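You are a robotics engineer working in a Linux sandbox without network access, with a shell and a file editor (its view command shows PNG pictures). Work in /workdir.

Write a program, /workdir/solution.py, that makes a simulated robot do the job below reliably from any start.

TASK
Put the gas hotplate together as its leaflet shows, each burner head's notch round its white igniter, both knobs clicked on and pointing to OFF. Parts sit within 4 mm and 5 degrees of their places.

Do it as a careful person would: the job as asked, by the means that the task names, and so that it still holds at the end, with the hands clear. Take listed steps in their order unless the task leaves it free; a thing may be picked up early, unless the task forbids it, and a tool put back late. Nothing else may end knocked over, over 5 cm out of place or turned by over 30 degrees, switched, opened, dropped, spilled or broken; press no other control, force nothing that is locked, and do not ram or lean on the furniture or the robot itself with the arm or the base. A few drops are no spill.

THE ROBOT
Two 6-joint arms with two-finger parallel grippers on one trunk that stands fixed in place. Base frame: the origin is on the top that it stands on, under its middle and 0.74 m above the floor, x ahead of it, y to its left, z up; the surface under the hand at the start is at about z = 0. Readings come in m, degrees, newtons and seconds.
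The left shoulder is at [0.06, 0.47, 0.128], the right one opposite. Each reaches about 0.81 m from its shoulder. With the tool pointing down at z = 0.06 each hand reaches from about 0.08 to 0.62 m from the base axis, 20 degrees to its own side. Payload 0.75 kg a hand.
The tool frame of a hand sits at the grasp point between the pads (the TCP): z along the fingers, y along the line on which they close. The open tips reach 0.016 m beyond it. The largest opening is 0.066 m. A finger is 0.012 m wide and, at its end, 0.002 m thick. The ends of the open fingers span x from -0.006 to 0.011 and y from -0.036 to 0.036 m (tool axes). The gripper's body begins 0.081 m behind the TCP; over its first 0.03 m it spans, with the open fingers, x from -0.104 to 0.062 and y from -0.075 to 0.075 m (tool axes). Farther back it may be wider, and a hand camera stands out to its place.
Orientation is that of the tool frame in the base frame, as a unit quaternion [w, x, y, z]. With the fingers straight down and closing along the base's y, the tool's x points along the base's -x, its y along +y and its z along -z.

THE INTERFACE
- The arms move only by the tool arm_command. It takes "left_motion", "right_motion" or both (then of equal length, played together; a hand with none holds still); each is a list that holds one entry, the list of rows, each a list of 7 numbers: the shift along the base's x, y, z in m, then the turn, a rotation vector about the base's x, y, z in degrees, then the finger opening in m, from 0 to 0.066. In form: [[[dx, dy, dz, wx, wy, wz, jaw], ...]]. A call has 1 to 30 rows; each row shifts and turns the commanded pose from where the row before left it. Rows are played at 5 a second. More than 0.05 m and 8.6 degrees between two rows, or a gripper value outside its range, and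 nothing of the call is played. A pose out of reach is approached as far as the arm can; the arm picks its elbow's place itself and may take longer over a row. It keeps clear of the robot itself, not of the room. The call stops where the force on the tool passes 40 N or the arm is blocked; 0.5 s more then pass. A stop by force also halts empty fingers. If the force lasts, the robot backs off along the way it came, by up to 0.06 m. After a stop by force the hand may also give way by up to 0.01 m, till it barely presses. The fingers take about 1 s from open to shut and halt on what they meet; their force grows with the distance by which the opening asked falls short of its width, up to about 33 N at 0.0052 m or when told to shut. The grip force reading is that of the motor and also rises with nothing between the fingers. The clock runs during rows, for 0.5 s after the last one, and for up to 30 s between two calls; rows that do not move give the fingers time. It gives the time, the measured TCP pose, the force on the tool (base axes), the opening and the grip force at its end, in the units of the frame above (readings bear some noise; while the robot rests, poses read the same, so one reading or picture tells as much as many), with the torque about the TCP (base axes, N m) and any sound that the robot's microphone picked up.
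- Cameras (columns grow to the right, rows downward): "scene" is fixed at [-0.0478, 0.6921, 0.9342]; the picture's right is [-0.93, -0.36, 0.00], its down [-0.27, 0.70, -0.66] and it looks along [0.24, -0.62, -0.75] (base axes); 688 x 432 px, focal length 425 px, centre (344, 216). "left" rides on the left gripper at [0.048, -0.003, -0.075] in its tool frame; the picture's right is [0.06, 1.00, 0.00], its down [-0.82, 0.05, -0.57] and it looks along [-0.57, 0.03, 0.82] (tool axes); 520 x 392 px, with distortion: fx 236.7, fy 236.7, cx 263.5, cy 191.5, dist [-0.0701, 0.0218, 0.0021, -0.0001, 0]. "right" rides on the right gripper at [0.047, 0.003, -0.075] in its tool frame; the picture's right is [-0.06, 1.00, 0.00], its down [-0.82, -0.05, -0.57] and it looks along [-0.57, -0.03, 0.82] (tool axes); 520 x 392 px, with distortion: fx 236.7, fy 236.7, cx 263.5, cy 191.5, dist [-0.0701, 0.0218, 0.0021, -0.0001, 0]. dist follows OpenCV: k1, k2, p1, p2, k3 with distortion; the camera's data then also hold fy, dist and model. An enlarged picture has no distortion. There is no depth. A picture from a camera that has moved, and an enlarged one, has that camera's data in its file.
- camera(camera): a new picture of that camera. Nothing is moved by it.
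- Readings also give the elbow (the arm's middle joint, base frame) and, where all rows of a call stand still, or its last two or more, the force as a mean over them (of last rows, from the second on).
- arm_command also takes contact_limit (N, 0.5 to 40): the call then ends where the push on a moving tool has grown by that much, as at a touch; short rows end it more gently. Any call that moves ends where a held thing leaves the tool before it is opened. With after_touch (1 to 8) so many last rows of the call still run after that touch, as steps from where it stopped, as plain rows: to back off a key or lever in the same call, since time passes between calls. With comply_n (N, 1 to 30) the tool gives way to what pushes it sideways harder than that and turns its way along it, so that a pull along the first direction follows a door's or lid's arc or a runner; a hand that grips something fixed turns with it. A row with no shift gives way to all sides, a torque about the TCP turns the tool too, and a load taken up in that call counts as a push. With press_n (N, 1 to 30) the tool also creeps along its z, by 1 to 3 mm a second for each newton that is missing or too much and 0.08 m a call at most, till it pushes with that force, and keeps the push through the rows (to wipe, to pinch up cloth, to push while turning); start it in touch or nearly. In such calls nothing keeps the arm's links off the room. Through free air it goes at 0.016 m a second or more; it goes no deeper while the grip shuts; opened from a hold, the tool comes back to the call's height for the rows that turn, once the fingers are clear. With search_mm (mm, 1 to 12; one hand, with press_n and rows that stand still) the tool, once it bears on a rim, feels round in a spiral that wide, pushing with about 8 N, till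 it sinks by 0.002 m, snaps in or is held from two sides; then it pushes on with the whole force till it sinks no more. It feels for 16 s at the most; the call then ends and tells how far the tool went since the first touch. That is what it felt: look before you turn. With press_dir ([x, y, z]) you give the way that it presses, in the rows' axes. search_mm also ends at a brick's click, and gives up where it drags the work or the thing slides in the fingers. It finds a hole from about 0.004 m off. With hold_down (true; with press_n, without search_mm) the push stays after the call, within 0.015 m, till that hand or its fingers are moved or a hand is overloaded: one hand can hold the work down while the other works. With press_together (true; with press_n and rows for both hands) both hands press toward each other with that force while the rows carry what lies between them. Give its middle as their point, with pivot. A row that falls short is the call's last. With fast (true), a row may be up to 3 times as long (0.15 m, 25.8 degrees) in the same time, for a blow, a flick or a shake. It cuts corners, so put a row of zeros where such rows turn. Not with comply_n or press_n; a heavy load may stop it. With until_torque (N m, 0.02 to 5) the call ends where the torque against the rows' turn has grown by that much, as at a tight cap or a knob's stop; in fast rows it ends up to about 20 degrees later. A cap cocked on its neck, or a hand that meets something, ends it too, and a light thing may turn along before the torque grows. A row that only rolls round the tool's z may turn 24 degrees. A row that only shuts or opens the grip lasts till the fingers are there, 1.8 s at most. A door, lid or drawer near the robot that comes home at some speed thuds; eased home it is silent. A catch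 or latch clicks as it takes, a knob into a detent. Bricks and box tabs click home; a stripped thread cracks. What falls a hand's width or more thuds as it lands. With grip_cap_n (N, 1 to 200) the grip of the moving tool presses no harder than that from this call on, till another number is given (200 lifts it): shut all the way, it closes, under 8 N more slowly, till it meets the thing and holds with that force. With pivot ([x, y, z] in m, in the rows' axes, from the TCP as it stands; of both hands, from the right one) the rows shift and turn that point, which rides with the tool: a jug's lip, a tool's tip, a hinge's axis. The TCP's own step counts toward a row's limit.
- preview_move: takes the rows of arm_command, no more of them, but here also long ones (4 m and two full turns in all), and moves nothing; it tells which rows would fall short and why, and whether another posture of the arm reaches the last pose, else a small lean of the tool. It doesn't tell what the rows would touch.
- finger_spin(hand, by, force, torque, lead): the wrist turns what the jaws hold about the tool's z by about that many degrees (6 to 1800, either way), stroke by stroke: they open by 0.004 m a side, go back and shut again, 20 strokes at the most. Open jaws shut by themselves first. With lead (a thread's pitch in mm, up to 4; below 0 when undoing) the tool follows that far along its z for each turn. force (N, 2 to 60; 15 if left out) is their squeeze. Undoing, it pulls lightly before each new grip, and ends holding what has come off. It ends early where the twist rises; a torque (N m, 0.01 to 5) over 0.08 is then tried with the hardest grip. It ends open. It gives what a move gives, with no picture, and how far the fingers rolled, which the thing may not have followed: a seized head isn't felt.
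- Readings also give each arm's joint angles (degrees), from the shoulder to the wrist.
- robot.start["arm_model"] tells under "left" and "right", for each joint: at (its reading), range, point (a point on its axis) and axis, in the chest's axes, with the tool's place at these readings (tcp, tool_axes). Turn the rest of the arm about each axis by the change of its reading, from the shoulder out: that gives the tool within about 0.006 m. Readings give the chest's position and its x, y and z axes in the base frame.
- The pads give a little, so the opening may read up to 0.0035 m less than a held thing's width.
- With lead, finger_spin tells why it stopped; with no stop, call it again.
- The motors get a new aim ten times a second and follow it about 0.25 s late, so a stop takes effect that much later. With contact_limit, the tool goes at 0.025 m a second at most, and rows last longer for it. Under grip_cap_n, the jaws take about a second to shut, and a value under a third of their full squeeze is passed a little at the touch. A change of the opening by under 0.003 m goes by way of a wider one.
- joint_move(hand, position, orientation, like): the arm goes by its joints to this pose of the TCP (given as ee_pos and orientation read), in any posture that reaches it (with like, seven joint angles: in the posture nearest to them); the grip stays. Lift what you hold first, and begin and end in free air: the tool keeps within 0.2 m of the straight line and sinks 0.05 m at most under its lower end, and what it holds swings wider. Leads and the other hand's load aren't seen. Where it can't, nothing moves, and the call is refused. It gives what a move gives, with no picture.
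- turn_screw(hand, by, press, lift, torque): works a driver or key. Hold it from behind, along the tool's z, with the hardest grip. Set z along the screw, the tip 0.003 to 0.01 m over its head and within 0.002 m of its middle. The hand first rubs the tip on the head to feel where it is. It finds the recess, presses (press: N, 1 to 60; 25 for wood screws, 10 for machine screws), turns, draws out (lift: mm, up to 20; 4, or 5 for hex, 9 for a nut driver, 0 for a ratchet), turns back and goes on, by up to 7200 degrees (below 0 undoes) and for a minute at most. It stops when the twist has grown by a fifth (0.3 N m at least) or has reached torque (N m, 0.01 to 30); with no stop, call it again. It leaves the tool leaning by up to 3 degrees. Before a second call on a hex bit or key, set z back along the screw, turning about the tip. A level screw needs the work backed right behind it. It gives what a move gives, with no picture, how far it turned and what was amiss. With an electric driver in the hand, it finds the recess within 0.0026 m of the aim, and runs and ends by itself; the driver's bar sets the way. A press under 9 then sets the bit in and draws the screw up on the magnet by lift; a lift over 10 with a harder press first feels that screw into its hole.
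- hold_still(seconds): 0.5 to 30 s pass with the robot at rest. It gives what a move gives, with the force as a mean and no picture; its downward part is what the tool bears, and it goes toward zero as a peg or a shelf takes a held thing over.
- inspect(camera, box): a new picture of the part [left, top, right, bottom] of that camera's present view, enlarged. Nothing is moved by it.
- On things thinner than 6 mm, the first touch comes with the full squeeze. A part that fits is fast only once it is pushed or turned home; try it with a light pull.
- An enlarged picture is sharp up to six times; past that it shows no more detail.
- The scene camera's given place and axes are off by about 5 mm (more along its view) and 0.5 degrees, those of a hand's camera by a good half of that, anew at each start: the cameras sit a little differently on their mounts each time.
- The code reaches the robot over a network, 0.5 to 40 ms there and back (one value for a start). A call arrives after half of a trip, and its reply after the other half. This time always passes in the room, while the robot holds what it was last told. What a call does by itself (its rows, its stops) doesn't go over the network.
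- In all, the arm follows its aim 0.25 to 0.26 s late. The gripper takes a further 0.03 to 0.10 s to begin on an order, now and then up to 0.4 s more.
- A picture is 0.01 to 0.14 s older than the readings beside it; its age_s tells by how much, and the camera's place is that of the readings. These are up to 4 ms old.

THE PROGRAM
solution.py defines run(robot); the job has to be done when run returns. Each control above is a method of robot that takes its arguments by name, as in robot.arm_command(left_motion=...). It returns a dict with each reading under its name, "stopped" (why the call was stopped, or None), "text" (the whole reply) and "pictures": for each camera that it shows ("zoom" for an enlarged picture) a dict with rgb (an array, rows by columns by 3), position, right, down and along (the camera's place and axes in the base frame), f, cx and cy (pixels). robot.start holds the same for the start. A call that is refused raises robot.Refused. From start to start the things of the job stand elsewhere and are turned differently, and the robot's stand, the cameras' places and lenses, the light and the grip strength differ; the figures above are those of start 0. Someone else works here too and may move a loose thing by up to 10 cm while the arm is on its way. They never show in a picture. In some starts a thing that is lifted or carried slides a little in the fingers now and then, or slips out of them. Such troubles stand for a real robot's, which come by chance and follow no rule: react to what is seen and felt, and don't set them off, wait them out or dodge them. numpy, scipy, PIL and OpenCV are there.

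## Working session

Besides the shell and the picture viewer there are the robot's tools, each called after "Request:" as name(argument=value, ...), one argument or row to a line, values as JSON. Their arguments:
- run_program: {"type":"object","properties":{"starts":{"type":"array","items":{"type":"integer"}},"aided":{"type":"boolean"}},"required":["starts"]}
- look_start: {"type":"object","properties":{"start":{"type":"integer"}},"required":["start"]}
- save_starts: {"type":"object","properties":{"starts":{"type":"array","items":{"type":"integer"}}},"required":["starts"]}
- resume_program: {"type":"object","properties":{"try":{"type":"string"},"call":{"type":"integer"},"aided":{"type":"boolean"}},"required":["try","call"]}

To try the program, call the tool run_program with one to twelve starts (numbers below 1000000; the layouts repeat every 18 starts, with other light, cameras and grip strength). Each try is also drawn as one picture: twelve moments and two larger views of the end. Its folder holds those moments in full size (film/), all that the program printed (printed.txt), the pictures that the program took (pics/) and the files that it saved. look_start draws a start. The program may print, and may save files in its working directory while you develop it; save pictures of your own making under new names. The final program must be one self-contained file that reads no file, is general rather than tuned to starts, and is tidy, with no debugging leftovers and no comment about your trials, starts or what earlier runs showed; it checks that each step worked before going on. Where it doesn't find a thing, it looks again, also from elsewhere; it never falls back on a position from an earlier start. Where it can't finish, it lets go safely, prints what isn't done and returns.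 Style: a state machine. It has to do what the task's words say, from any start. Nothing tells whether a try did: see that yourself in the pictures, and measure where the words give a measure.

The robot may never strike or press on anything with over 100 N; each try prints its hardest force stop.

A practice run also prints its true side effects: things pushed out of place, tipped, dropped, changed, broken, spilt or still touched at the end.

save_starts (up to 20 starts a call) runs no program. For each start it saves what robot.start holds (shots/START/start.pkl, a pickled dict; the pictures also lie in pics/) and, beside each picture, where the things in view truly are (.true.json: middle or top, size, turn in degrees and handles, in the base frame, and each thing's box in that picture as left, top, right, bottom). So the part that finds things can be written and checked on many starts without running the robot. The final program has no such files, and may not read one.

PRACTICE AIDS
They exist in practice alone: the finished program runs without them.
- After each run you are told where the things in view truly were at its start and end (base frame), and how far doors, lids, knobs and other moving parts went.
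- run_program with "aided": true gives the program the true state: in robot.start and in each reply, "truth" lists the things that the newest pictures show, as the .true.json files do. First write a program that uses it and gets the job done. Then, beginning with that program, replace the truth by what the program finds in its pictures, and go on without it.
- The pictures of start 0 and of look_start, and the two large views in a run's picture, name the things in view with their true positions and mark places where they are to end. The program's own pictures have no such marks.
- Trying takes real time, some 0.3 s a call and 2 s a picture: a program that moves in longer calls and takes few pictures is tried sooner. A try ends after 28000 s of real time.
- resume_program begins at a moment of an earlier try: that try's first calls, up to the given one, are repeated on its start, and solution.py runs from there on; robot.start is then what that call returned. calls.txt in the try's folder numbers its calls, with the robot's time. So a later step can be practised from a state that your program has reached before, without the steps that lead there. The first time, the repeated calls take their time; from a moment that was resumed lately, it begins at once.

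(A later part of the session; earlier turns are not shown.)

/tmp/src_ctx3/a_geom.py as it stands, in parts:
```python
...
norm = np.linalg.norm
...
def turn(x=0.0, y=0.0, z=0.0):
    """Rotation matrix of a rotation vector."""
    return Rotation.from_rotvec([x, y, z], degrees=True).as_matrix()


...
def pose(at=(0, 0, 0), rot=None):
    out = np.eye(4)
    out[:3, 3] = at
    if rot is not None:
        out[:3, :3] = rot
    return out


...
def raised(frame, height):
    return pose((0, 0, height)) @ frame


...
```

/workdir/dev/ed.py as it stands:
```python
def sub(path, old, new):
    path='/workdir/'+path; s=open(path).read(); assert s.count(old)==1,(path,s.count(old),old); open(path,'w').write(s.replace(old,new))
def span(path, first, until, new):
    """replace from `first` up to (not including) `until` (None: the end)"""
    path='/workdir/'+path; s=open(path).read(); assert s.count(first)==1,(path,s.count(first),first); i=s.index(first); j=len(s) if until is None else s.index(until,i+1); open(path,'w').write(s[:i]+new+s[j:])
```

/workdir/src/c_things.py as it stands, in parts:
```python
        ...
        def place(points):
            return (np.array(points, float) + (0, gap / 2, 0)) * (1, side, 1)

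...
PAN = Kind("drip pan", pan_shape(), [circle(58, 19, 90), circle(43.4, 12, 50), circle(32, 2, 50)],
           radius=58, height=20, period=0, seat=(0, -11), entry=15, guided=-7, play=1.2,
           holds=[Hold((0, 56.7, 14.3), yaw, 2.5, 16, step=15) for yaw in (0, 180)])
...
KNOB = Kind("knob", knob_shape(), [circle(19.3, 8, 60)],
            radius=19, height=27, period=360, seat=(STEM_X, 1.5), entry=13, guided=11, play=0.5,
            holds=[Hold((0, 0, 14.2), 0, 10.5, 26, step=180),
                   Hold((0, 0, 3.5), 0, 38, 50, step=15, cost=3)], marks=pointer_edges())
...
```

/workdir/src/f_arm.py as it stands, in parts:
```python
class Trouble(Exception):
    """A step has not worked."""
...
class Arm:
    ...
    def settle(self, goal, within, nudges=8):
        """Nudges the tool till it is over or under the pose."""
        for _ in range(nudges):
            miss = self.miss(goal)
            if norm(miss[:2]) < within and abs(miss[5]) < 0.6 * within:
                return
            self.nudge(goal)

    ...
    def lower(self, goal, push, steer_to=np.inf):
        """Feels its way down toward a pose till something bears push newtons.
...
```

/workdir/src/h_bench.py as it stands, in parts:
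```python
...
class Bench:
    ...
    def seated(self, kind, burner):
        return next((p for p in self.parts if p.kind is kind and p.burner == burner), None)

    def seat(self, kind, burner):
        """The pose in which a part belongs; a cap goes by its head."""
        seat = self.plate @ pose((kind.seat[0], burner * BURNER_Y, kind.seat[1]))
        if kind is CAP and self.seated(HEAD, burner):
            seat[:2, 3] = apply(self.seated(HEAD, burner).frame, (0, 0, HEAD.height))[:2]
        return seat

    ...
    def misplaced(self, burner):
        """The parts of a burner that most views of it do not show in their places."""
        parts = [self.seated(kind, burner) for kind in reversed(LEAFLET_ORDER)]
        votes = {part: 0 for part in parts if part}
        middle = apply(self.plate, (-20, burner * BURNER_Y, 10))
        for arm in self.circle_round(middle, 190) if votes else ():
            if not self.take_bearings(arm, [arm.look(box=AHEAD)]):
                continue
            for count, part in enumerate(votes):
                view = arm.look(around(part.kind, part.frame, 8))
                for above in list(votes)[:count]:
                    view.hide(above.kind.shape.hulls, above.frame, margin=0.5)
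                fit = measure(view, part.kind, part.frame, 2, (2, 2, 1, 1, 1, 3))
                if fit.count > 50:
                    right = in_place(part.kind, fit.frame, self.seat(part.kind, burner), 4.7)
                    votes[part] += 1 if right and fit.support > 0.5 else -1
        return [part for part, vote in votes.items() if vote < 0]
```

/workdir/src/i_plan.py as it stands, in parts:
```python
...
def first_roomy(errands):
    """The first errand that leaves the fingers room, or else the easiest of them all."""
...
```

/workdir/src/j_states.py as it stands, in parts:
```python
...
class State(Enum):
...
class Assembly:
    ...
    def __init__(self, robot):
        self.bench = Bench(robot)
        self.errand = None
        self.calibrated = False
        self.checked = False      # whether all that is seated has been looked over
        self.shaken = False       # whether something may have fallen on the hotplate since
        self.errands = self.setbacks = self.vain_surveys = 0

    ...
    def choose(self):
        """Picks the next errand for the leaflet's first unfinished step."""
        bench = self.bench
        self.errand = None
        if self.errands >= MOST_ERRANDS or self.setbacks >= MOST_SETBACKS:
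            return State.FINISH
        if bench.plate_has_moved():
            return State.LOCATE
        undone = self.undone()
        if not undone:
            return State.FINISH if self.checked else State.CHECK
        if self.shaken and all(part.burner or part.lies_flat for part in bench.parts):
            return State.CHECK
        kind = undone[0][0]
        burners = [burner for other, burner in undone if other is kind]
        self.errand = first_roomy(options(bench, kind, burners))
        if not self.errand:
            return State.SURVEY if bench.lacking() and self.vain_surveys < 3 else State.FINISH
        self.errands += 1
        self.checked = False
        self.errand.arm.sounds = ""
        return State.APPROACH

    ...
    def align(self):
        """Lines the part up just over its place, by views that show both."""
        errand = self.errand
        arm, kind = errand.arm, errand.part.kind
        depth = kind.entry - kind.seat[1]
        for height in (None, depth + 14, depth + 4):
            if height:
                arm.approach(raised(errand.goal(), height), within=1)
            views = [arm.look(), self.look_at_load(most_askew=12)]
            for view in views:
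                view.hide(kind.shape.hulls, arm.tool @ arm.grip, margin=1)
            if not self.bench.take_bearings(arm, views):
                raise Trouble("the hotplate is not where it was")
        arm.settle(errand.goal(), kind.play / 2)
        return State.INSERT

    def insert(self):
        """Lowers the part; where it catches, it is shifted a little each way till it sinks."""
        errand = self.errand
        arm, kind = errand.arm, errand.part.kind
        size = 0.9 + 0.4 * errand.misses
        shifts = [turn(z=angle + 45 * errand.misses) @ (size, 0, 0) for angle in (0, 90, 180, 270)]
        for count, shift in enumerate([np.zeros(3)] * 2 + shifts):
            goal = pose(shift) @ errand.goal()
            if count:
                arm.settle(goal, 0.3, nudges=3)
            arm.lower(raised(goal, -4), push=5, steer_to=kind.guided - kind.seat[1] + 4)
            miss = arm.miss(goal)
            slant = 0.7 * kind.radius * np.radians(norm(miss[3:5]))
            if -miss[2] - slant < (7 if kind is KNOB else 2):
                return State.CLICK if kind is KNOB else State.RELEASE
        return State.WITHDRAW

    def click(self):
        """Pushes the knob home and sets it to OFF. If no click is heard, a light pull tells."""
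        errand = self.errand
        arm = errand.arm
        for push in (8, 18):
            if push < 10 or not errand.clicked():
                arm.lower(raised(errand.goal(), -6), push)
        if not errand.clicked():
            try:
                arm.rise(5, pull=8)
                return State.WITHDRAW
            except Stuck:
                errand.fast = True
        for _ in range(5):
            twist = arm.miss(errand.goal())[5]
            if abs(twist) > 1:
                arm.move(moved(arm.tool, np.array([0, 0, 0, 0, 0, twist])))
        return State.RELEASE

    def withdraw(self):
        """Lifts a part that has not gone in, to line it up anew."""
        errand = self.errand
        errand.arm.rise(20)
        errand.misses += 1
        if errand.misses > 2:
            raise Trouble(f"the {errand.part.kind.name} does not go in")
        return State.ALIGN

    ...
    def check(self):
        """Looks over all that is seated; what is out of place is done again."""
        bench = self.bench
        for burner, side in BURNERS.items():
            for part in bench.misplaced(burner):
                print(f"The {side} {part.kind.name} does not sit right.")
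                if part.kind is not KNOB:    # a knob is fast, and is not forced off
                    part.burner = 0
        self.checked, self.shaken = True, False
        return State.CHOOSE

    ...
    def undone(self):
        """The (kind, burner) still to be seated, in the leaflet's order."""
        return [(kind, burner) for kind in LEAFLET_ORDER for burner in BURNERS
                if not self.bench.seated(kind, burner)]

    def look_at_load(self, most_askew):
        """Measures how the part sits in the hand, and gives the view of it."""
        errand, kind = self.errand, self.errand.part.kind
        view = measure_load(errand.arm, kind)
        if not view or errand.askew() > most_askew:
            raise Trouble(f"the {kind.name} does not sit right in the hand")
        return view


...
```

```bash
cd /workdir/dev; cat > /tmp/e3.py <<'EOF'
import sys; sys.path.insert(0,'/workdir/dev')
from ed import *
J='src/j_states.py'
sub(J,'''        arm.settle(errand.goal(), kind.play / 2)
        return State.INSERT
''','''        return State.INSERT
''')
span(J,'    def insert(self):','    def click(self):','''    def insert(self):
        """Lowers the part into its place. If it keeps catching, the aim is varied a little."""
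        errand = self.errand
        arm, kind = errand.arm, errand.part.kind
        shift = turn(z=135 * errand.misses) @ (0.7 if errand.misses > 1 else 0, 0, 0)
        goal = pose(shift) @ errand.goal()
        for nudges, push in ((8, 5), (2, 9)):
            arm.settle(goal, kind.play / 2, nudges)
            arm.lower(raised(goal, -4), push, steer_to=kind.guided - kind.seat[1] + 4)
            miss = arm.miss(goal)
            slant = 0.7 * kind.radius * np.radians(norm(miss[3:5]))
            if -miss[2] - slant < (7 if kind is KNOB else 2):
                errand.misses = 0
                return State.CLICK if kind is KNOB else State.RELEASE
        return State.WITHDRAW

''')
sub(J,'''        if errand.misses > 2:
            raise Trouble(f"the {errand.part.kind.name} does not go in")''','''        if errand.misses > 5:
            raise Trouble(f"the {errand.part.kind.name} does not go in")''')
sub(J,'''        self.checked = False      # whether all that is seated has been looked over
        self.shaken = False       # whether something may have fallen on the hotplate since
''','''        self.checked = PAN        # the step before which all that is seated was last looked over
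        self.shaken = False       # whether something may have fallen on the hotplate since
''')
span(J,'''        undone = self.undone()
        if not undone:''','''        self.errand = first_roomy(''','''        kind = self.step()
        tidy = all(part.burner or part.lies_flat for part in bench.parts)
        if kind is not self.checked or (self.shaken and tidy):
            return State.CHECK
        if not kind:
            return State.FINISH
        burners = [burner for other, burner in self.undone() if other is kind]
''')
sub(J,'''        self.errands += 1
        self.checked = False
''','''        self.errands += 1
''')
sub(J,'''        self.checked, self.shaken = True, False''','''        self.checked, self.shaken = self.step(), False''')
sub(J,'''    def look_at_load(self''','''    def step(self):
        """The kind of part whose turn it is; None once all are seated."""
        return next((kind for kind, _ in self.undone()), None)

    def look_at_load(self''')
sub('src/h_bench.py','burner), 4.7)','burner), 3.8)')
EOF
python3 /tmp/e3.py; grep -n "misses" ../src/j_states.py
```

```text
202:        shift = turn(z=135 * errand.misses) @ (0.7 if errand.misses > 1 else 0, 0, 0)
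210:                errand.misses = 0
237:        errand.misses += 1
238:        if errand.misses > 5:
275:        elif errand.clicked() and errand.misses < 3:
276:            errand.misses += 1
```

```bash
cd /workdir && cat dev/build.sh && wc -l src/*.py
```

```text
#!/bin/bash
# build.sh final | build.sh [extra files]
cd /workdir
if [ "$1" = final ]; then cat src/[a-z]_*.py > solution.py; else cat src/[a-z]_*.py "$@" dev/spy.py $POST > solution.py; fi
python3 -c "import ast;ast.parse(open('solution.py').read())" && wc -l solution.py
   83 src/a_geom.py
   89 src/b_shape.py
  277 src/c_things.py
  195 src/d_view.py
   46 src/e_chain.py
  288 src/f_arm.py
  162 src/g_find.py
  415 src/h_bench.py
  177 src/i_plan.py
  365 src/j_states.py
 2097 total
```

```bash
cd /workdir && cat src/j_states.py
```

```text
# --------------------------------------------------------------------------
# The state machine
# --------------------------------------------------------------------------

# Where a hand looks for parts from: angle and radius round its shoulder, height and pitch.
STATIONS = [(0, 170, 240, 5), (0, 310, 240, 5), (8, 420, 240, 12), (35, 300, 240, 5),
            (60, 180, 240, 8), (85, 230, 240, 12)]
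MORE_STATIONS = [(-25, 220, 240, 5), (30, 430, 240, 5), (-10, 480, 220, 10), (75, 380, 240, 5),
                 (50, 440, 240, 5), (15, 520, 200, 10), (0, 170, 240, -20), (60, 170, 240, -20)]
BURNERS = {1: "left", -1: "right"}
MOST_ERRANDS = 60
MOST_SETBACKS = 25


class State(Enum):
    LOCATE = auto()
    CALIBRATE = auto()
    SURVEY = auto()
    CHOOSE = auto()
    APPROACH = auto()
    GRASP = auto()
    CARRY = auto()
    PUT_DOWN = auto()
    ALIGN = auto()
    INSERT = auto()
    CLICK = auto()
    WITHDRAW = auto()
    RELEASE = auto()
    VERIFY = auto()
    CHECK = auto()
    RECOVER = auto()
    SET_ASIDE = auto()
    FINISH = auto()
    DONE = auto()


class Assembly:
    """Each state is the method of its name, which returns the next state or raises Trouble."""

    def __init__(self, robot):
        self.bench = Bench(robot)
        self.errand = None
        self.calibrated = False
        self.checked = PAN        # the step before which all that is seated was last looked over
        self.shaken = False       # whether something may have fallen on the hotplate since
        self.errands = self.setbacks = self.vain_surveys = 0

    def run(self):
        state = State.LOCATE
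        while state is not State.DONE:
            try:
                state = getattr(self, state.name.lower())()
            except Exception as trouble:    # whatever it is, the hands have to end safe
                print(f"{state.name}: {trouble}")
                self.setbacks += 1
                state = State.RECOVER if self.setbacks < MOST_SETBACKS + 4 else State.FINISH

    def locate(self):
        """Finds the hotplate and the leaflet's board."""
        bench = self.bench
        self.calibrated = False
        for arm in bench.arms:
            bench.park(arm)
        if not any(bench.find_plate(look) for look in bench.lookouts()):
            self.vain_surveys += 1
            return State.LOCATE if self.vain_surveys < 2 else State.FINISH
        if not any(bench.find_leaflet(look) for look in bench.lookouts()):
            print("No leaflet's board is to be seen behind the hotplate.")
        return State.CALIBRATE

    def calibrate(self):
        """Learns the errors of the arms and cameras from views of the hotplate."""
        bench = self.bench
        sightings = [bench.sight_plate(arm) for arm in bench.arms]
        if min(map(len, sightings)) < 3 or bench.calibrate(sum(sightings, [])) > 3:
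            raise Trouble("the hands' cameras do not agree on the hotplate")
        bench.correct_scene_camera()
        bench.find_leaflet(bench.scene)
        self.calibrated = True
        return State.SURVEY

    def survey(self):
        """Looks for the lacking parts: where they are likely, all round, and on the hotplate."""
        bench = self.bench
        bench.follow_hints()
        for stations in (STATIONS, MORE_STATIONS):
            for arm in bench.arms:
                bench.sweep(arm, stations)
            bench.follow_hints()
        bench.hints = [(kind, apply(bench.plate, (x, burner * 110, 0)))
                       for kind in bench.lacking()[:1] for burner in BURNERS for x in (10, -110)]
        bench.follow_hints()
        self.vain_surveys += bool(bench.lacking())
        return State.CHOOSE

    def choose(self):
        """Picks the next errand for the leaflet's first unfinished step."""
        bench = self.bench
        self.errand = None
        if self.errands >= MOST_ERRANDS or self.setbacks >= MOST_SETBACKS:
            return State.FINISH
        if bench.plate_has_moved():
            return State.LOCATE
        kind = self.step()
        tidy = all(part.burner or part.lies_flat for part in bench.parts)
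        if kind is not self.checked or (self.shaken and tidy):
            return State.CHECK
        if not kind:
            return State.FINISH
        burners = [burner for other, burner in self.undone() if other is kind]
        self.errand = first_roomy(options(bench, kind, burners))
        if not self.errand:
            return State.SURVEY if bench.lacking() and self.vain_surveys < 3 else State.FINISH
        self.errands += 1
        self.errand.arm.sounds = ""
        return State.APPROACH

    def approach(self):
        """Comes down over the part, measuring it anew at each height."""
        bench, errand = self.bench, self.errand
        arm, part, kind = errand.arm, errand.part, errand.part.kind
        flat, part.burner = part.lies_flat, 0
        fingers = apply(part.frame @ errand.tool, hand_points(errand.hold.width))
        top = apply(part.frame, np.vstack(kind.shape.hulls))[:, 2].max() - fingers[:, 2].min()
        top = min(top, 25)
        bench.call_on(arm)
        if foot_clearance(part.frame @ errand.tool, arm.OPEN) < 25:
            arm.jaw = errand.hold.opening
        bench.travel(arm, raised(part.frame @ errand.tool, 70))
        for height, reach in ((70, 20), (top + 22, 5), (top + 5, 3)):
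            if height < top + 10:
                arm.set_jaw(errand.hold.opening)
            arm.approach(raised(part.frame @ errand.tool, height), within=height / 15)
            view = arm.look(around(kind, part.frame, reach + 5))
            fit = measure(view, kind, part.frame, reach, LYING if flat else LOOSE, reach > 10)
            if fit.support < (0.55 if flat else 0.45):
                raise Trouble(f"the {kind.name} is not where it was")
            flat = flat and tilt_of(fit.frame) < 5
            part.frame = levelled(fit.frame) if flat else fit.frame
            if reach > 10 and errand.has_worsened(bench):
                return State.CHOOSE
        return State.GRASP

    def grasp(self):
        """Lowers the fingers round the part, shuts them and lifts it a little."""
        errand = self.errand
        arm, part = errand.arm, errand.part
        goal = part.frame @ errand.tool
        arm.settle(goal, 0.6)
        arm.lower(goal, push=4, steer_to=0)
        if -arm.miss(goal)[2] > (3 if part.lies_flat else 6):
            raise Trouble(f"the fingers do not get round the {part.kind.name}")
        arm.set_jaw(errand.hold.width + 4)
        arm.set_jaw(0)
        if not errand.gap_fits():
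            raise Trouble(f"the fingers have missed the {part.kind.name}")
        arm.grip = inv(arm.tool) @ part.frame
        if errand.clicked():
            return State.CLICK
        self.bench.draw_out(arm, part)
        arm.rise(25)
        self.look_at_load(most_askew=10 if errand.burner or part.lies_flat else 30)
        return State.CARRY

    def carry(self):
        errand = self.errand
        self.bench.travel(errand.arm, errand.goal(), errand.part)
        if not errand.gap_fits():
            raise Trouble(f"the {errand.part.kind.name} has left the fingers")
        return State.ALIGN if errand.burner else State.PUT_DOWN

    def put_down(self):
        """Lowers the part till the worktop bears it."""
        errand = self.errand
        arm, kind = errand.arm, errand.part.kind
        seen = measure_load(arm, kind)
        goal = errand.goal()
        hanging = -apply(goal @ arm.grip, np.vstack(kind.shape.hulls))[:, 2].min()
        arm.approach(raised(goal, max(hanging, 0) + 10 if seen else 2 * kind.radius), within=1.5)
        arm.lower(raised(goal, -10), push=4, steer_to=15)
        return State.RELEASE

    def align(self):
        """Lines the part up just over its place, by views that show both."""
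        errand = self.errand
        arm, kind = errand.arm, errand.part.kind
        depth = kind.entry - kind.seat[1]
        for height in (None, depth + 14, depth + 4):
            if height:
                arm.approach(raised(errand.goal(), height), within=1)
            views = [arm.look(), self.look_at_load(most_askew=12)]
            for view in views:
                view.hide(kind.shape.hulls, arm.tool @ arm.grip, margin=1)
            if not self.bench.take_bearings(arm, views):
                raise Trouble("the hotplate is not where it was")
        return State.INSERT

    def insert(self):
        """Lowers the part into its place. If it keeps catching, the aim is varied a little."""
        errand = self.errand
        arm, kind = errand.arm, errand.part.kind
        shift = turn(z=135 * errand.misses) @ (0.7 if errand.misses > 1 else 0, 0, 0)
        goal = pose(shift) @ errand.goal()
        for nudges, push in ((8, 5), (2, 9)):
            arm.settle(goal, kind.play / 2, nudges)
            arm.lower(raised(goal, -4), push, steer_to=kind.guided - kind.seat[1] + 4)
            miss = arm.miss(goal)
            slant = 0.7 * kind.radius * np.radians(norm(miss[3:5]))
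            if -miss[2] - slant < (7 if kind is KNOB else 2):
                errand.misses = 0
                return State.CLICK if kind is KNOB else State.RELEASE
        return State.WITHDRAW

    def click(self):
        """Pushes the knob home and sets it to OFF. If no click is heard, a light pull tells."""
        errand = self.errand
        arm = errand.arm
        for push in (8, 18):
            if push < 10 or not errand.clicked():
                arm.lower(raised(errand.goal(), -6), push)
        if not errand.clicked():
            try:
                arm.rise(5, pull=8)
                return State.WITHDRAW
            except Stuck:
                errand.fast = True
        for _ in range(5):
            twist = arm.miss(errand.goal())[5]
            if abs(twist) > 1:
                arm.move(moved(arm.tool, np.array([0, 0, 0, 0, 0, twist])))
        return State.RELEASE

    def withdraw(self):
        """Lifts a part that has not gone in, to line it up anew."""
        errand = self.errand
        errand.arm.rise(20)
        errand.misses += 1
        if errand.misses > 5:
            raise Trouble(f"the {errand.part.kind.name} does not go in")
        return State.ALIGN

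    def release(self):
        """Opens the fingers, no further than they have room to, and lifts them off."""
        errand = self.errand
        arm, part, hold = errand.arm, errand.part, errand.hold
        if arm.grip is not None:
            if hold.cant and errand.burner:    # the inner finger is to stay off the cap
                arm.nudge(arm.tool @ pose(2 * unit(arm.grip[:3, 3] * (0, -1, 0))))
            part.frame, arm.grip = levelled(arm.tool @ arm.grip), None
            arm.set_jaw(max(hold.width, arm.gap) + 3.5)
        if self.bench.clearance(apply(arm.tool, hand_points(hold.opening)), part) < 1:
            arm.rise(7)
        arm.set_jaw(hold.opening)
        arm.rise(30)
        return State.VERIFY

    def verify(self):
        """Looks whether the part has stayed where it was put."""
        bench, errand = self.bench, self.errand
        arm, part, kind = errand.arm, errand.part, errand.part.kind
        arm.jaw = arm.OPEN
        arm.move(arm.drawn_in(raised(arm.tool, 25), np.inf))
        if errand.burner:
            view = arm.look(box=AHEAD)
            view.hide(kind.shape.hulls, errand.target, margin=4)
            bench.take_bearings(arm, [view])
        view = arm.look(around(kind, errand.target, 12))
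        fit = measure_tipped(view, kind, errand.target, 10, errand.target)
        if fit.support < 0.6:
            errand.fast, arm.sounds = False, ""
            raise Trouble(f"the {kind.name} has not stayed where it was put")
        part.frame = fit.frame
        if errand.burner and in_place(kind, part.frame, errand.target, most_twist=3):
            part.burner = errand.burner
        elif errand.clicked() and errand.misses < 3:
            errand.misses += 1
            return State.APPROACH
        elif errand.clicked():
            part.burner = errand.burner
        return State.CHOOSE

    def check(self):
        """Looks over all that is seated; what is out of place is done again."""
        bench = self.bench
        for burner, side in BURNERS.items():
            for part in bench.misplaced(burner):
                print(f"The {side} {part.kind.name} does not sit right.")
                if part.kind is not KNOB:    # a knob is fast, and is not forced off
                    part.burner = 0
        self.checked, self.shaken = self.step(), False
        return State.CHOOSE

    def recover(self):
        """After a setback: sets down what is held, or clears the hand and looks for the part."""
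        bench, errand = self.bench, self.errand
        if not self.calibrated:
            return State.LOCATE if self.setbacks < MOST_SETBACKS else State.FINISH
        if not errand:
            return State.CHOOSE
        arm, part = errand.arm, errand.part
        errand.setbacks += 1
        if errand.clicked() and errand.setbacks < 3:
            return State.RELEASE
        if arm.grip is not None:
            arm.set_jaw(0)
        held = arm.grip is not None and errand.gap_fits()
        bench.mishaps.append((errand.target if held else part.frame) @ errand.tool)
        if held and errand.setbacks == 1:
            return State.SET_ASIDE
        place = (part.frame if arm.grip is None else arm.tool @ arm.grip)[:3, 3]
        self.shaken |= PLATE.solid(*apply(inv(bench.plate), np.r_[place[:2], 0])) < part.kind.radius
        if held and errand.setbacks == 2:
            arm.let_down()
        arm.grip, self.errand = None, None
        bench.forget(part, place)
        arm.set_jaw(max(arm.jaw, errand.hold.opening))
        arm.rise(25)
        return State.SURVEY

    def set_aside(self):
        """Gives up the errand, to put the part on the worktop and take it anew."""
        bench, errand = self.bench, self.errand
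        arm, part = errand.arm, errand.part
        spots = [spot @ pose(rot=turn(z=yaw))
                 for spot in free_spots(bench, part, [arm]) for yaw in range(0, 360, 45)]
        if part.lies_flat and (norm(arm.miss(part.frame @ errand.tool)[:2]) < 30 or not spots):
            spots = [levelled(part.frame)]
        errand.target = min(spots, key=lambda spot: awkwardness(
            bench, arm, part, spot @ errand.tool, errand.hold.opening))
        errand.burner = 0
        arm.rise(12)
        return State.CARRY

    def finish(self):
        """Lets go of anything still held, takes the hands aside and tells what is not done."""
        for arm in self.bench.arms:
            for step in (arm.let_down, arm.let_go, lambda: self.bench.park(arm)):
                try:
                    step()
                except Exception as trouble:    # the remaining steps are still worth taking
                    print(f"FINISH, {arm.side} hand: {trouble}")
        for kind, burner in self.undone():
            print(f"Not done: the {BURNERS[burner]} {kind.name}.")
        return State.DONE

    def undone(self):
        """The (kind, burner) still to be seated, in the leaflet's order."""
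        return [(kind, burner) for kind in LEAFLET_ORDER for burner in BURNERS
                if not self.bench.seated(kind, burner)]

    def step(self):
        """The kind of part whose turn it is; None once all are seated."""
        return next((kind for kind, _ in self.undone()), None)

    def look_at_load(self, most_askew):
        """Measures how the part sits in the hand, and gives the view of it."""
        errand, kind = self.errand, self.errand.part.kind
        view = measure_load(errand.arm, kind)
        if not view or errand.askew() > most_askew:
            raise Trouble(f"the {kind.name} does not sit right in the hand")
        return view


def run(robot):
    Assembly(robot).run()
```

```bash
cd /workdir && dev/build.sh && cat src/a_geom.py src/b_shape.py src/c_things.py
```

```text
2209 solution.py
"""Puts the gas hotplate together: drip pans, burner heads, caps, grates, knobs.

Things are found by fitting edge models to the cameras' pictures. The arms are
calibrated on the hotplate; each part is then measured in the hand, lined up by
sight and lowered by feel. A part that lies on the wrong side is passed on by
way of the worktop between the arms. The state machine is at the end.
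"""
from dataclasses import dataclass
from enum import Enum, auto

import cv2
import numpy as np
from scipy.optimize import least_squares
from scipy.spatial.transform import Rotation

inv = np.linalg.inv
norm = np.linalg.norm


# --------------------------------------------------------------------------
# Poses: 4 x 4 matrices, lengths in mm, angles in degrees
# --------------------------------------------------------------------------

def turn(x=0.0, y=0.0, z=0.0):
    """Rotation matrix of a rotation vector."""
    return Rotation.from_rotvec([x, y, z], degrees=True).as_matrix()


def turn_of(rot):
    """Rotation vector of a rotation matrix."""
    return Rotation.from_matrix(rot).as_rotvec(degrees=True)


def pose(at=(0, 0, 0), rot=None):
    out = np.eye(4)
    out[:3, 3] = at
    if rot is not None:
        out[:3, :3] = rot
    return out


def apply(frame, points):
    return np.asarray(points, float) @ frame[:3, :3].T + frame[:3, 3]


def moved(frame, step):
    """The frame shifted by step[:3] and turned about its origin by step[3:]."""
    return pose(frame[:3, 3] + step[:3], turn(*step[3:]) @ frame[:3, :3])


def between(start, end):
    """The step that moves start to end."""
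    return np.r_[end[:3, 3] - start[:3, 3], turn_of(end[:3, :3] @ start[:3, :3].T)]


def raised(frame, height):
    return pose((0, 0, height)) @ frame


def wrap(angle, period=360.0):
    return (angle + period / 2) % period - period / 2


def heading(vector):
    return np.degrees(np.arctan2(vector[1], vector[0]))


def yaw_of(frame):
    return heading(frame[:2, 0])


def tilt_of(frame):
    return np.degrees(np.arccos(np.clip(frame[2, 2], -1, 1)))


def levelled(frame):
    return pose(frame[:3, 3], turn(z=yaw_of(frame)))


def unit(vectors):
    return vectors / (norm(vectors, axis=-1, keepdims=True) + 1e-12)


# --------------------------------------------------------------------------
# Shapes: the edges to look for and the solid that hides some of them
# --------------------------------------------------------------------------

def line(start, end, count, fillet=0.0):
    """Edge samples, one a row: place, direction and radius of its rounding."""
    start, end = np.array(start, float), np.array(end, float)
    along = (np.arange(count)[:, None] + 0.5) / count
    return np.c_[start + along * (end - start), np.tile(unit(end - start), (count, 1)),
                 np.full(count, fillet)]


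def circle(radius, z, count, at=(0, 0), fillet=0.0, gap=0.0):
    """Edge samples of a level circle that leaves out gap degrees either side of x."""
    angle = np.radians(gap + (360 - 2 * gap) * (np.arange(count) + 0.5) / count)
    cos, sin, one = np.cos(angle), np.sin(angle), np.ones(count)
    return np.c_[at[0] + radius * cos, at[1] + radius * sin, z * one,
                 -sin, cos, 0 * one, fillet * one]


def polygon(corners, z, spacing, fillet=0.0):
    corners = np.c_[np.array(corners, float), np.full(len(corners), z)]
    return np.vstack([line(a, b, max(1, int(norm(b - a) / spacing)), fillet)
                      for a, b in zip(corners, np.roll(corners, -1, axis=0))])


def rectangle(x0, x1, y0, y1, z, spacing, fillet=0.0):
    return polygon([(x0, y0), (x1, y0), (x1, y1), (x0, y1)], z, spacing, fillet)


def column(radius, z0, z1, count, at=(0, 0)):
    """The two flanks of an upright cylinder."""
    return line((*at, z0), (*at, z1), count, radius)


def fourfold(edges):
    turns = [turn(z=90 * k).T for k in range(4)]
    return np.vstack([np.c_[edges[:, :3] @ rot, edges[:, 3:6] @ rot, edges[:, 6]]
                      for rot in turns])


def slab(*spans, fillet=0.0):
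    """Signed distance to a rounded box, each span being (coordinate, low, high)."""
    out = [np.maximum(low - value, value - high) + fillet for value, low, high in spans]
    deepest = np.maximum.reduce(out)
    if not fillet:
        return deepest
    return np.sqrt(sum(np.maximum(o, 0) ** 2 for o in out)) + np.minimum(deepest, 0) - fillet


def block(xs, ys, zs):
    return np.array([(x, y, z) for x in xs for y in ys for z in zs], float)


def drum(radius, z0, z1, at=(0, 0)):
    return np.vstack([circle(radius, z, 24, at)[:, :3] for z in (z0, z1)])


def ring(section):
    """Convex pieces of a ring whose section is given as (radius, z) corners."""
    corners = np.array([(radius, 0, z) for radius, z in section], float)
    return [np.vstack([corners @ turn(z=angle + step) for step in (0, 10, 20)])
            for angle in range(0, 360, 20)]


class Shape:
    """Edges, solid (signed distance of x, y, z) and convex pieces of one kind of thing."""

    RAY = np.r_[0, 0.5, np.arange(1, 12), np.arange(12, 46, 1.5)].astype(np.float32)

    def __init__(self, edges, solid, hulls):
        edges = np.vstack(edges)
        far_side = edges[edges[:, 6] > 0] * [1, 1, 1, 1, 1, 1, -1]
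        self.edges = np.vstack([edges, far_side])
        self.solid = solid
        self.hulls = hulls
        self.points = np.vstack([self.edges[::3, :3], *hulls])

    def contour(self, eye):
        """Every edge sample, the rounded ones put where they are seen from the eye."""
        points, tangents = self.edges[:, :3], self.edges[:, 3:6]
        return points + self.edges[:, 6:] * unit(np.cross(tangents, eye - points)), tangents

    def shows(self, points, eye):
        start = points.T.astype(np.float32)[:, :, None]
        way = unit(eye - points).T.astype(np.float32)[:, :, None]
        return self.solid(*(start + way * self.RAY)).min(axis=1) > -0.15


# --------------------------------------------------------------------------
# The things. A part's frame is in the middle of its underside, with x toward
# its notch or pointer. The hotplate's is on its top between the burners, with
# x toward the igniters and OFF.
# --------------------------------------------------------------------------

PLATE_HEIGHT = 64.0
BURNER_Y = 88.0
STEM_X = -108.0
IGNITER_X = 25.0
FOOT_SPAN = 63.0
FINGERTIP = np.array([3.3, 0.0, 16.0])
TOOL_DOWN = np.diag([-1.0, 1.0, -1.0])


def plate_shape():
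    def solid(x, y, z):
        y = np.abs(y)
        well, stem = np.hypot(x, y - BURNER_Y), np.hypot(x - STEM_X, y - BURNER_Y)
        body = slab((x, -141, 81), (y, -181, 181), (z, -PLATE_HEIGHT, 0))
        return np.minimum.reduce([
            np.maximum(body, -slab((well, -50, 46.2), (z, -13.2, 50))),
            slab((well, -14, 14), (z, -30, -2.3)),
            slab((well, -9, 8.6), (z, -30, 11), fillet=2),
            slab((np.hypot(x - IGNITER_X, y - BURNER_Y), -2, 2), (z, -30, 14)),
            slab((stem, -9, 8.7), (z, -9, 2.1)),
            slab((stem, -3, 2.8), (z, -9, 13), fillet=1)])

    lettering = np.vstack([
        rectangle(-4.6, 5.0, 24.8, 26.6, 0, 2), rectangle(-4.6, 5.0, 28.6, 30.4, 0, 2),
        rectangle(-4.6, 5.0, 35.0, 36.8, 0, 2), rectangle(-3.7, 4.1, -25.9, -24.5, 0, 2),
        rectangle(-3.7, -2.4, -30.0, -24.5, 0, 2), circle(4.0, 0, 12, (0.15, -35.05)),
        circle(2.7, 0, 8, (0.15, -35.05)), circle(3.65, 0, 12, (25.7, 6.4)),
        circle(2.5, 0, 8, (25.7, 6.4)), rectangle(22.1, 29.4, 0.3, 1.6, 0, 2),
        rectangle(22.1, 29.4, -6.1, -4.8, 0, 2), rectangle(28.2, 29.4, -3.6, 1.6, 0, 2),
        rectangle(28.2, 29.4, -10.0, -4.8, 0, 2)])
    edges = [rectangle(-141.2, 81.1, -181.2, 181.2, 0, 5)]
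    for y in (BURNER_Y, -BURNER_Y):
        well, stem, igniter = (0, y), (STEM_X, y), (IGNITER_X, y)
        edges += [circle(4.15, 0, 16, (a, y + b))
                  for a in (FOOT_SPAN, -FOOT_SPAN) for b in (FOOT_SPAN, -FOOT_SPAN)]
        edges += [circle(46.2, 0, 40, well), circle(14.05, -2.3, 28, well),
                  column(14.05, -13, -2.3, 4, well), column(8.65, -2.3, 9, 4, well),
                  circle(6.65, 8.8, 20, well, fillet=2), circle(5.75, 11.3, 14, well),
                  column(2.2, -13, 13, 10, igniter), circle(8.7, 2.1, 28, stem),
                  column(2.8, 2.1, 12, 6, stem), circle(1.8, 12, 12, stem, fillet=1),
                  lettering + [*stem, 0, 0, 0, 0, 0]]
    return Shape(edges, solid, [block((-141, 81), (-181, 181), (-PLATE_HEIGHT, 0))])


def leaflet_shape():
    """The leaning board; its frame is on the table in the middle of its front edge."""
    depth, half, height = 149.5, 210.0, 265.0
    slope = np.hypot(depth, height)

    def solid(x, y, z):
        return np.maximum(slab((x, 0, 193), (y, -half, half), (z, -height, height)),
                          (z * depth - x * height) / slope)

    corners = np.array([(0, -half, 3), (0, half, 3), (depth, half, height), (depth, -half, height)])
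    edges = [line(a, b, 40) for a, b in zip(corners, np.roll(corners, -1, axis=0))]
    return Shape(edges, solid, [np.vstack([corners, block((193,), (-half, half), (0,))])])


def pan_shape():
    def solid(x, y, z):
        r = np.hypot(x, y)
        return np.minimum.reduce([
            slab((r, 55.4, 58), (z, 11, 20)), slab((r, 43.4, 58), (z, 11, 13)),
            slab((r - 0.4 * z, 38.2, 40.6), (z, 0, 13)), slab((r, 31.9, 40.6), (z, 0, 2))])

    edges = [circle(58, 20, 90), circle(55.4, 20, 90), circle(58, 11, 60), circle(43.4, 13, 60),
             circle(39, 2, 40), circle(31.9, 2, 60)]
    return Shape(edges, solid, ring([(32, 0), (32, 2), (41, 0), (58, 11), (58, 20), (55, 20)]))


def notch_edges(z):
    cos, sin = np.cos(np.radians(9.3)), np.sin(np.radians(9.3))
    return np.vstack([line((20 * cos, 20 * s, z), (30 * cos, 30 * s, z), 14) for s in (sin, -sin)])


def head_shape():
    def solid(x, y, z):
        r = np.hypot(x, y)
        notch = np.minimum(x * np.tan(np.radians(9.3)) - np.abs(y), r - 19.6)
        return np.minimum.reduce([
            np.maximum(slab((r, 9.55, 30), (z, 0, 8.8)), notch),
            slab((r, 15.5, 19.6), (z, 0, 20)), slab((r, 9.55, 19.6), (z, 0, 13))])

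    edges = [circle(30, 8.8, 80, gap=10), circle(30, 0, 30, gap=10), circle(19.6, 20, 60),
             circle(15.5, 20, 60), circle(9.55, 13, 40), circle(9.55, 1, 40),
             notch_edges(8.8), notch_edges(0)]
    return Shape(edges, solid, [drum(30, 0, 9), drum(20, 9, 20)])


def cap_shape():
    def solid(x, y, z):
        r = np.hypot(x, y)
        return np.minimum.reduce([
            slab((r, -22, 22), (z, 5, 13.5), fillet=1.2), slab((r, -22, 22), (z, 5, 10)),
            slab((r, -14, 14), (z, 0, 15))])

    edges = [circle(20.8, 12.3, 110, fillet=1.2), circle(22, 5, 90), column(22, 5, 12, 3)]
    return Shape(edges, solid, [drum(22, 5, 14), drum(14, 0, 15)])


def grate_shape():
    def solid(x, y, z):
        out, aside = np.maximum(np.abs(x), np.abs(y)), np.minimum(np.abs(x), np.abs(y))
        foot = np.hypot(out - FOOT_SPAN, aside - FOOT_SPAN)
        prong = np.maximum(slab((out, 27, 65), (aside, -3, 2.9), (z, 0, 42)), 42.7 - 0.21 * out - z)
        return np.minimum.reduce([
            slab((out, 59.8, 66.3), (z, 20, 30)), prong,
            slab((foot, -7, 6.5), (z, 8, 22)), slab((foot, -3, 3), (z, 0, 20))])

    foot = (FOOT_SPAN, FOOT_SPAN)
    side = [line((x, -55, z), (x, 55, z), 22) for x in (59.8, 66.3) for z in (20, 30)]
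    side += [line((27, y, 42), (58, y, 42), 10) for y in (2.9, -2.9)]
    side += [line((27, y, 37), (58, y, 30.5), 8) for y in (2.9, -2.9)]
    side += [line((27, -2.5, z), (27, 2.5, z), 3) for z in (37, 42)]
    side += [column(6.5, 8, 20, 4, foot), circle(6.5, 8, 16, foot), column(3, 0, 8, 3, foot)]
    hulls = [block((59, 67), (-67, 67), (20, 30)), block((27, 66), (-3, 3), (30, 42)),
             drum(6.5, 0, 24, foot)]
    return Shape([fourfold(np.vstack(side))], solid,
                 [hull @ turn(z=90 * k) for hull in hulls for k in range(4)])


def pointer_edges():
    return polygon([(16.3, 0), (0.9, 3.55), (0.9, -3.55)], 27.6, 1.0)


def knob_shape():
    def solid(x, y, z):
        return np.minimum(slab((np.hypot(x, y), -19, 19), (z, 0, 12.7)),
                          slab((x, -17.9, 17.9), (y, -5.33, 5.33), (z, 5, 26.7), fillet=2))

    edges = [circle(19, 0, 80), circle(19, 12.7, 80), column(19, 0, 12.7, 6),
             rectangle(-15.9, 15.9, -3.33, 3.33, 24.7, 1.7, fillet=2), pointer_edges()]
    edges += [column(2, 13.5, 24.5, 5, (x, y)) for x in (15.9, -15.9) for y in (3.33, -3.33)]
    return Shape(edges, solid, [drum(19, 0, 12.7), block((-18, 18), (-5.3, 5.3), (12, 27))])


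def finger_shape(gap):
    """The fingers as their own camera sees them, in the tool's frame."""
    edges, hulls = [], []
    for side in (1, -1):
        def place(points):
            return (np.array(points, float) + (0, gap / 2, 0)) * (1, side, 1)

        outline = place([(-12.4, 2.9, -14), (-1.6, -0.15, 15.75), (8.2, -0.05, 16),
                         (8.2, 1.5, 16), (13.9, 15.5, -14)])
        edges += [line(a, b, n) for a, b, n in zip(outline, outline[1:], (24, 12, 2, 24))]
        hulls += [np.vstack([outline, place([(-28, 6, -55), (-28, 34, -55), (21.7, 34.6, -55),
                                             (21.7, 6, -55)])]),
                  place(block((0, 21), (8, 35), (-33, -75)))]
    return Shape(edges, lambda x, y, z: np.ones_like(x), hulls)


def hand_points(gap):
    """Points on the outside of the fingers, the gripper's body and the camera."""
    sections = np.array([(-55, -28, 22, 6, 40), (-32, -20, 22, 5, 38), (-14, -13, 14, 3, 16),
                         (1, -7, 11, 1, 9), (16, -2, 8, 0, 2)])
    points = [GRIPPER_BODY]
    for z in (16, 11, 6, 0, -7, -14, -23, -32, -43, -55):
        x0, x1, y0, y1 = (np.interp(z, sections[:, 0], values) for values in sections.T[1:])
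        across = gap / 2 + np.array([y0, (y0 + y1) / 2, y1])
        points.append(block((x0, (x0 + x1) / 2, x1), np.r_[across, -across], (z,)))
    return np.vstack(points)


def round_foot(points, radius, height):
    """How far points stay outside a cylinder round the upright axis of either arm."""
    x, y, z = points.T
    return np.maximum(np.hypot(x - 60, np.abs(y) - 470) - radius, z - height).min()


def stand_clearance(points):
    """How far points stay from the robot's own mast and the feet of its arms."""
    x, y, z = points.T
    mast = np.minimum.reduce([slab((np.hypot(x, y), -49, 49), (z, -50, 48), fillet=1),
                              slab((np.hypot(x, y), -37, 37), (z, 0, 115), fillet=5),
                              np.hypot(x + 0.35 * np.maximum(z - 100, 0), y) - 22])
    return min(mast.min(), round_foot(points, 100, 22), round_foot(points, 68, 170))


def foot_clearance(tool, gap):
    """How far a hand is from where the robot holds it off its arms' feet, fingers as boxes."""
    across = gap / 2 + np.array([0, 20, 40])
    fingers = apply(tool, block((-28, 22), np.r_[across, -across], (16, -20, -55)))
    return min(round_foot(fingers, 99, 24), round_foot(fingers, 88, 100),
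               round_foot(apply(tool, GRIPPER_BODY), 72, 170))


def shoulder_clearance(points):
    """How far points stay outside the room that the arms' shoulders overhang."""
    return round_foot(points, 112, 170)


def joined(shape, others):
    """One shape made of a shape and others, these given as (shape, pose in its frame)."""
    def solid(x, y, z):
        distance = shape.solid(x, y, z)
        for other, frame in others:
            rows = inv(frame)[:3].astype(np.float32)
            distance = np.minimum(distance, other.solid(*[a * x + b * y + c * z + d
                                                          for a, b, c, d in rows]))
        return distance

    edges = [shape.edges] + [
        np.c_[apply(frame, other.edges[:, :3]), other.edges[:, 3:6] @ frame[:3, :3].T,
              other.edges[:, 6]] for other, frame in others]
    return Shape([e[e[:, 6] >= 0] for e in edges], solid, shape.hulls)


@dataclass(eq=False)
class Hold:
    """A way to hold a part: the fingertips' place on it and the hand's heading."""
    at: tuple
    yaw: float
    width: float
    opening: float
    step: int            # it repeats at every so many degrees round the part
    cant: float = 0.0    # by which the inner fingertip is raised
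    cost: float = 0.0    # over 0 for a makeshift

    def tool(self, angle, lean):
        """The tool in the part's frame, taken round the part and leant about its closing line."""
        rot = turn(x=-self.cant) @ turn(z=self.yaw) @ turn(y=lean) @ TOOL_DOWN
        at = np.array(self.at) + (0, 0, 4 * abs(np.sin(np.radians(lean))))
        return pose(rot=turn(z=angle)) @ pose(at - rot @ FINGERTIP, rot)


@dataclass(eq=False)
class Kind:
    name: str
    shape: Shape
    plan: list             # level edges that stand out from afar
    radius: float
    height: float
    period: float          # turn after which it looks the same; 0 if it is round
    seat: tuple            # x and z of its place on the hotplate
    entry: float           # z at which it first meets what it goes on
    guided: float          # z from which that guides it
    play: float            # how far off it may be on going in
    holds: list
    marks: object = None   # edges that tell which way it points


GRIPPER_BODY = np.vstack([block(np.linspace(-104, 62, 6), np.linspace(-75, 75, 6), (-81, -120)),
                          block((40, 70), (-25, 0, 25), (-62,))])
PLATE = plate_shape()
PLATE_PLAN = [rectangle(-141, 81, -181, 181, 0, 6), circle(46, 0, 70, (0, BURNER_Y)),
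              circle(46, 0, 70, (0, -BURNER_Y))]
LEAFLET = leaflet_shape()
PAN = Kind("drip pan", pan_shape(), [circle(58, 19, 90), circle(43.4, 12, 50), circle(32, 2, 50)],
           radius=58, height=20, period=0, seat=(0, -11), entry=15, guided=-7, play=1.2,
           holds=[Hold((0, 56.7, 14.3), yaw, 2.5, 16, step=15) for yaw in (0, 180)])
HEAD = Kind("burner head", head_shape(),
            [circle(30, 8, 80), circle(19.5, 19, 30), circle(15.5, 19, 30), circle(9.5, 12, 24)],
            radius=30, height=20, period=360, seat=(0, -2.3), entry=15, guided=7.5, play=0.6,
            holds=[Hold((0, 0, 10.8), 180, 39, 54, step=15)], marks=notch_edges(8.8))
CAP = Kind("burner cap", cap_shape(), [circle(22.2, 11, 80)],
           radius=22, height=15, period=0, seat=(0, 12.8), entry=18, guided=16.5, play=0.6,
           holds=[Hold((0, 0, 4), 0, 44, 60, step=15)])
GRATE = Kind("grate", grate_shape(),
             [fourfold(line((x, -56, 26), (x, 56, 26), 30)) for x in (59, 67)]
             + [fourfold(line((28, y, 39), (56, y, 39), 10)) for y in (3, -3)],
             radius=96, height=42, period=90, seat=(0, -7.5), entry=0, guided=-1.5, play=0.6,
             holds=[Hold((0, 46.7, 28.3), yaw, 39, 52, step=90, cant=5) for yaw in (0, 180)]
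             + [Hold((60.5, 60.5, 15), yaw, 18.5, 32, step=90, cost=8) for yaw in (-45, 135)])
KNOB = Kind("knob", knob_shape(), [circle(19.3, 8, 60)],
            radius=19, height=27, period=360, seat=(STEM_X, 1.5), entry=13, guided=11, play=0.5,
            holds=[Hold((0, 0, 14.2), 0, 10.5, 26, step=180),
                   Hold((0, 0, 3.5), 0, 38, 50, step=15, cost=3)], marks=pointer_edges())
LEAFLET_ORDER = (PAN, HEAD, CAP, GRATE, KNOB)
```

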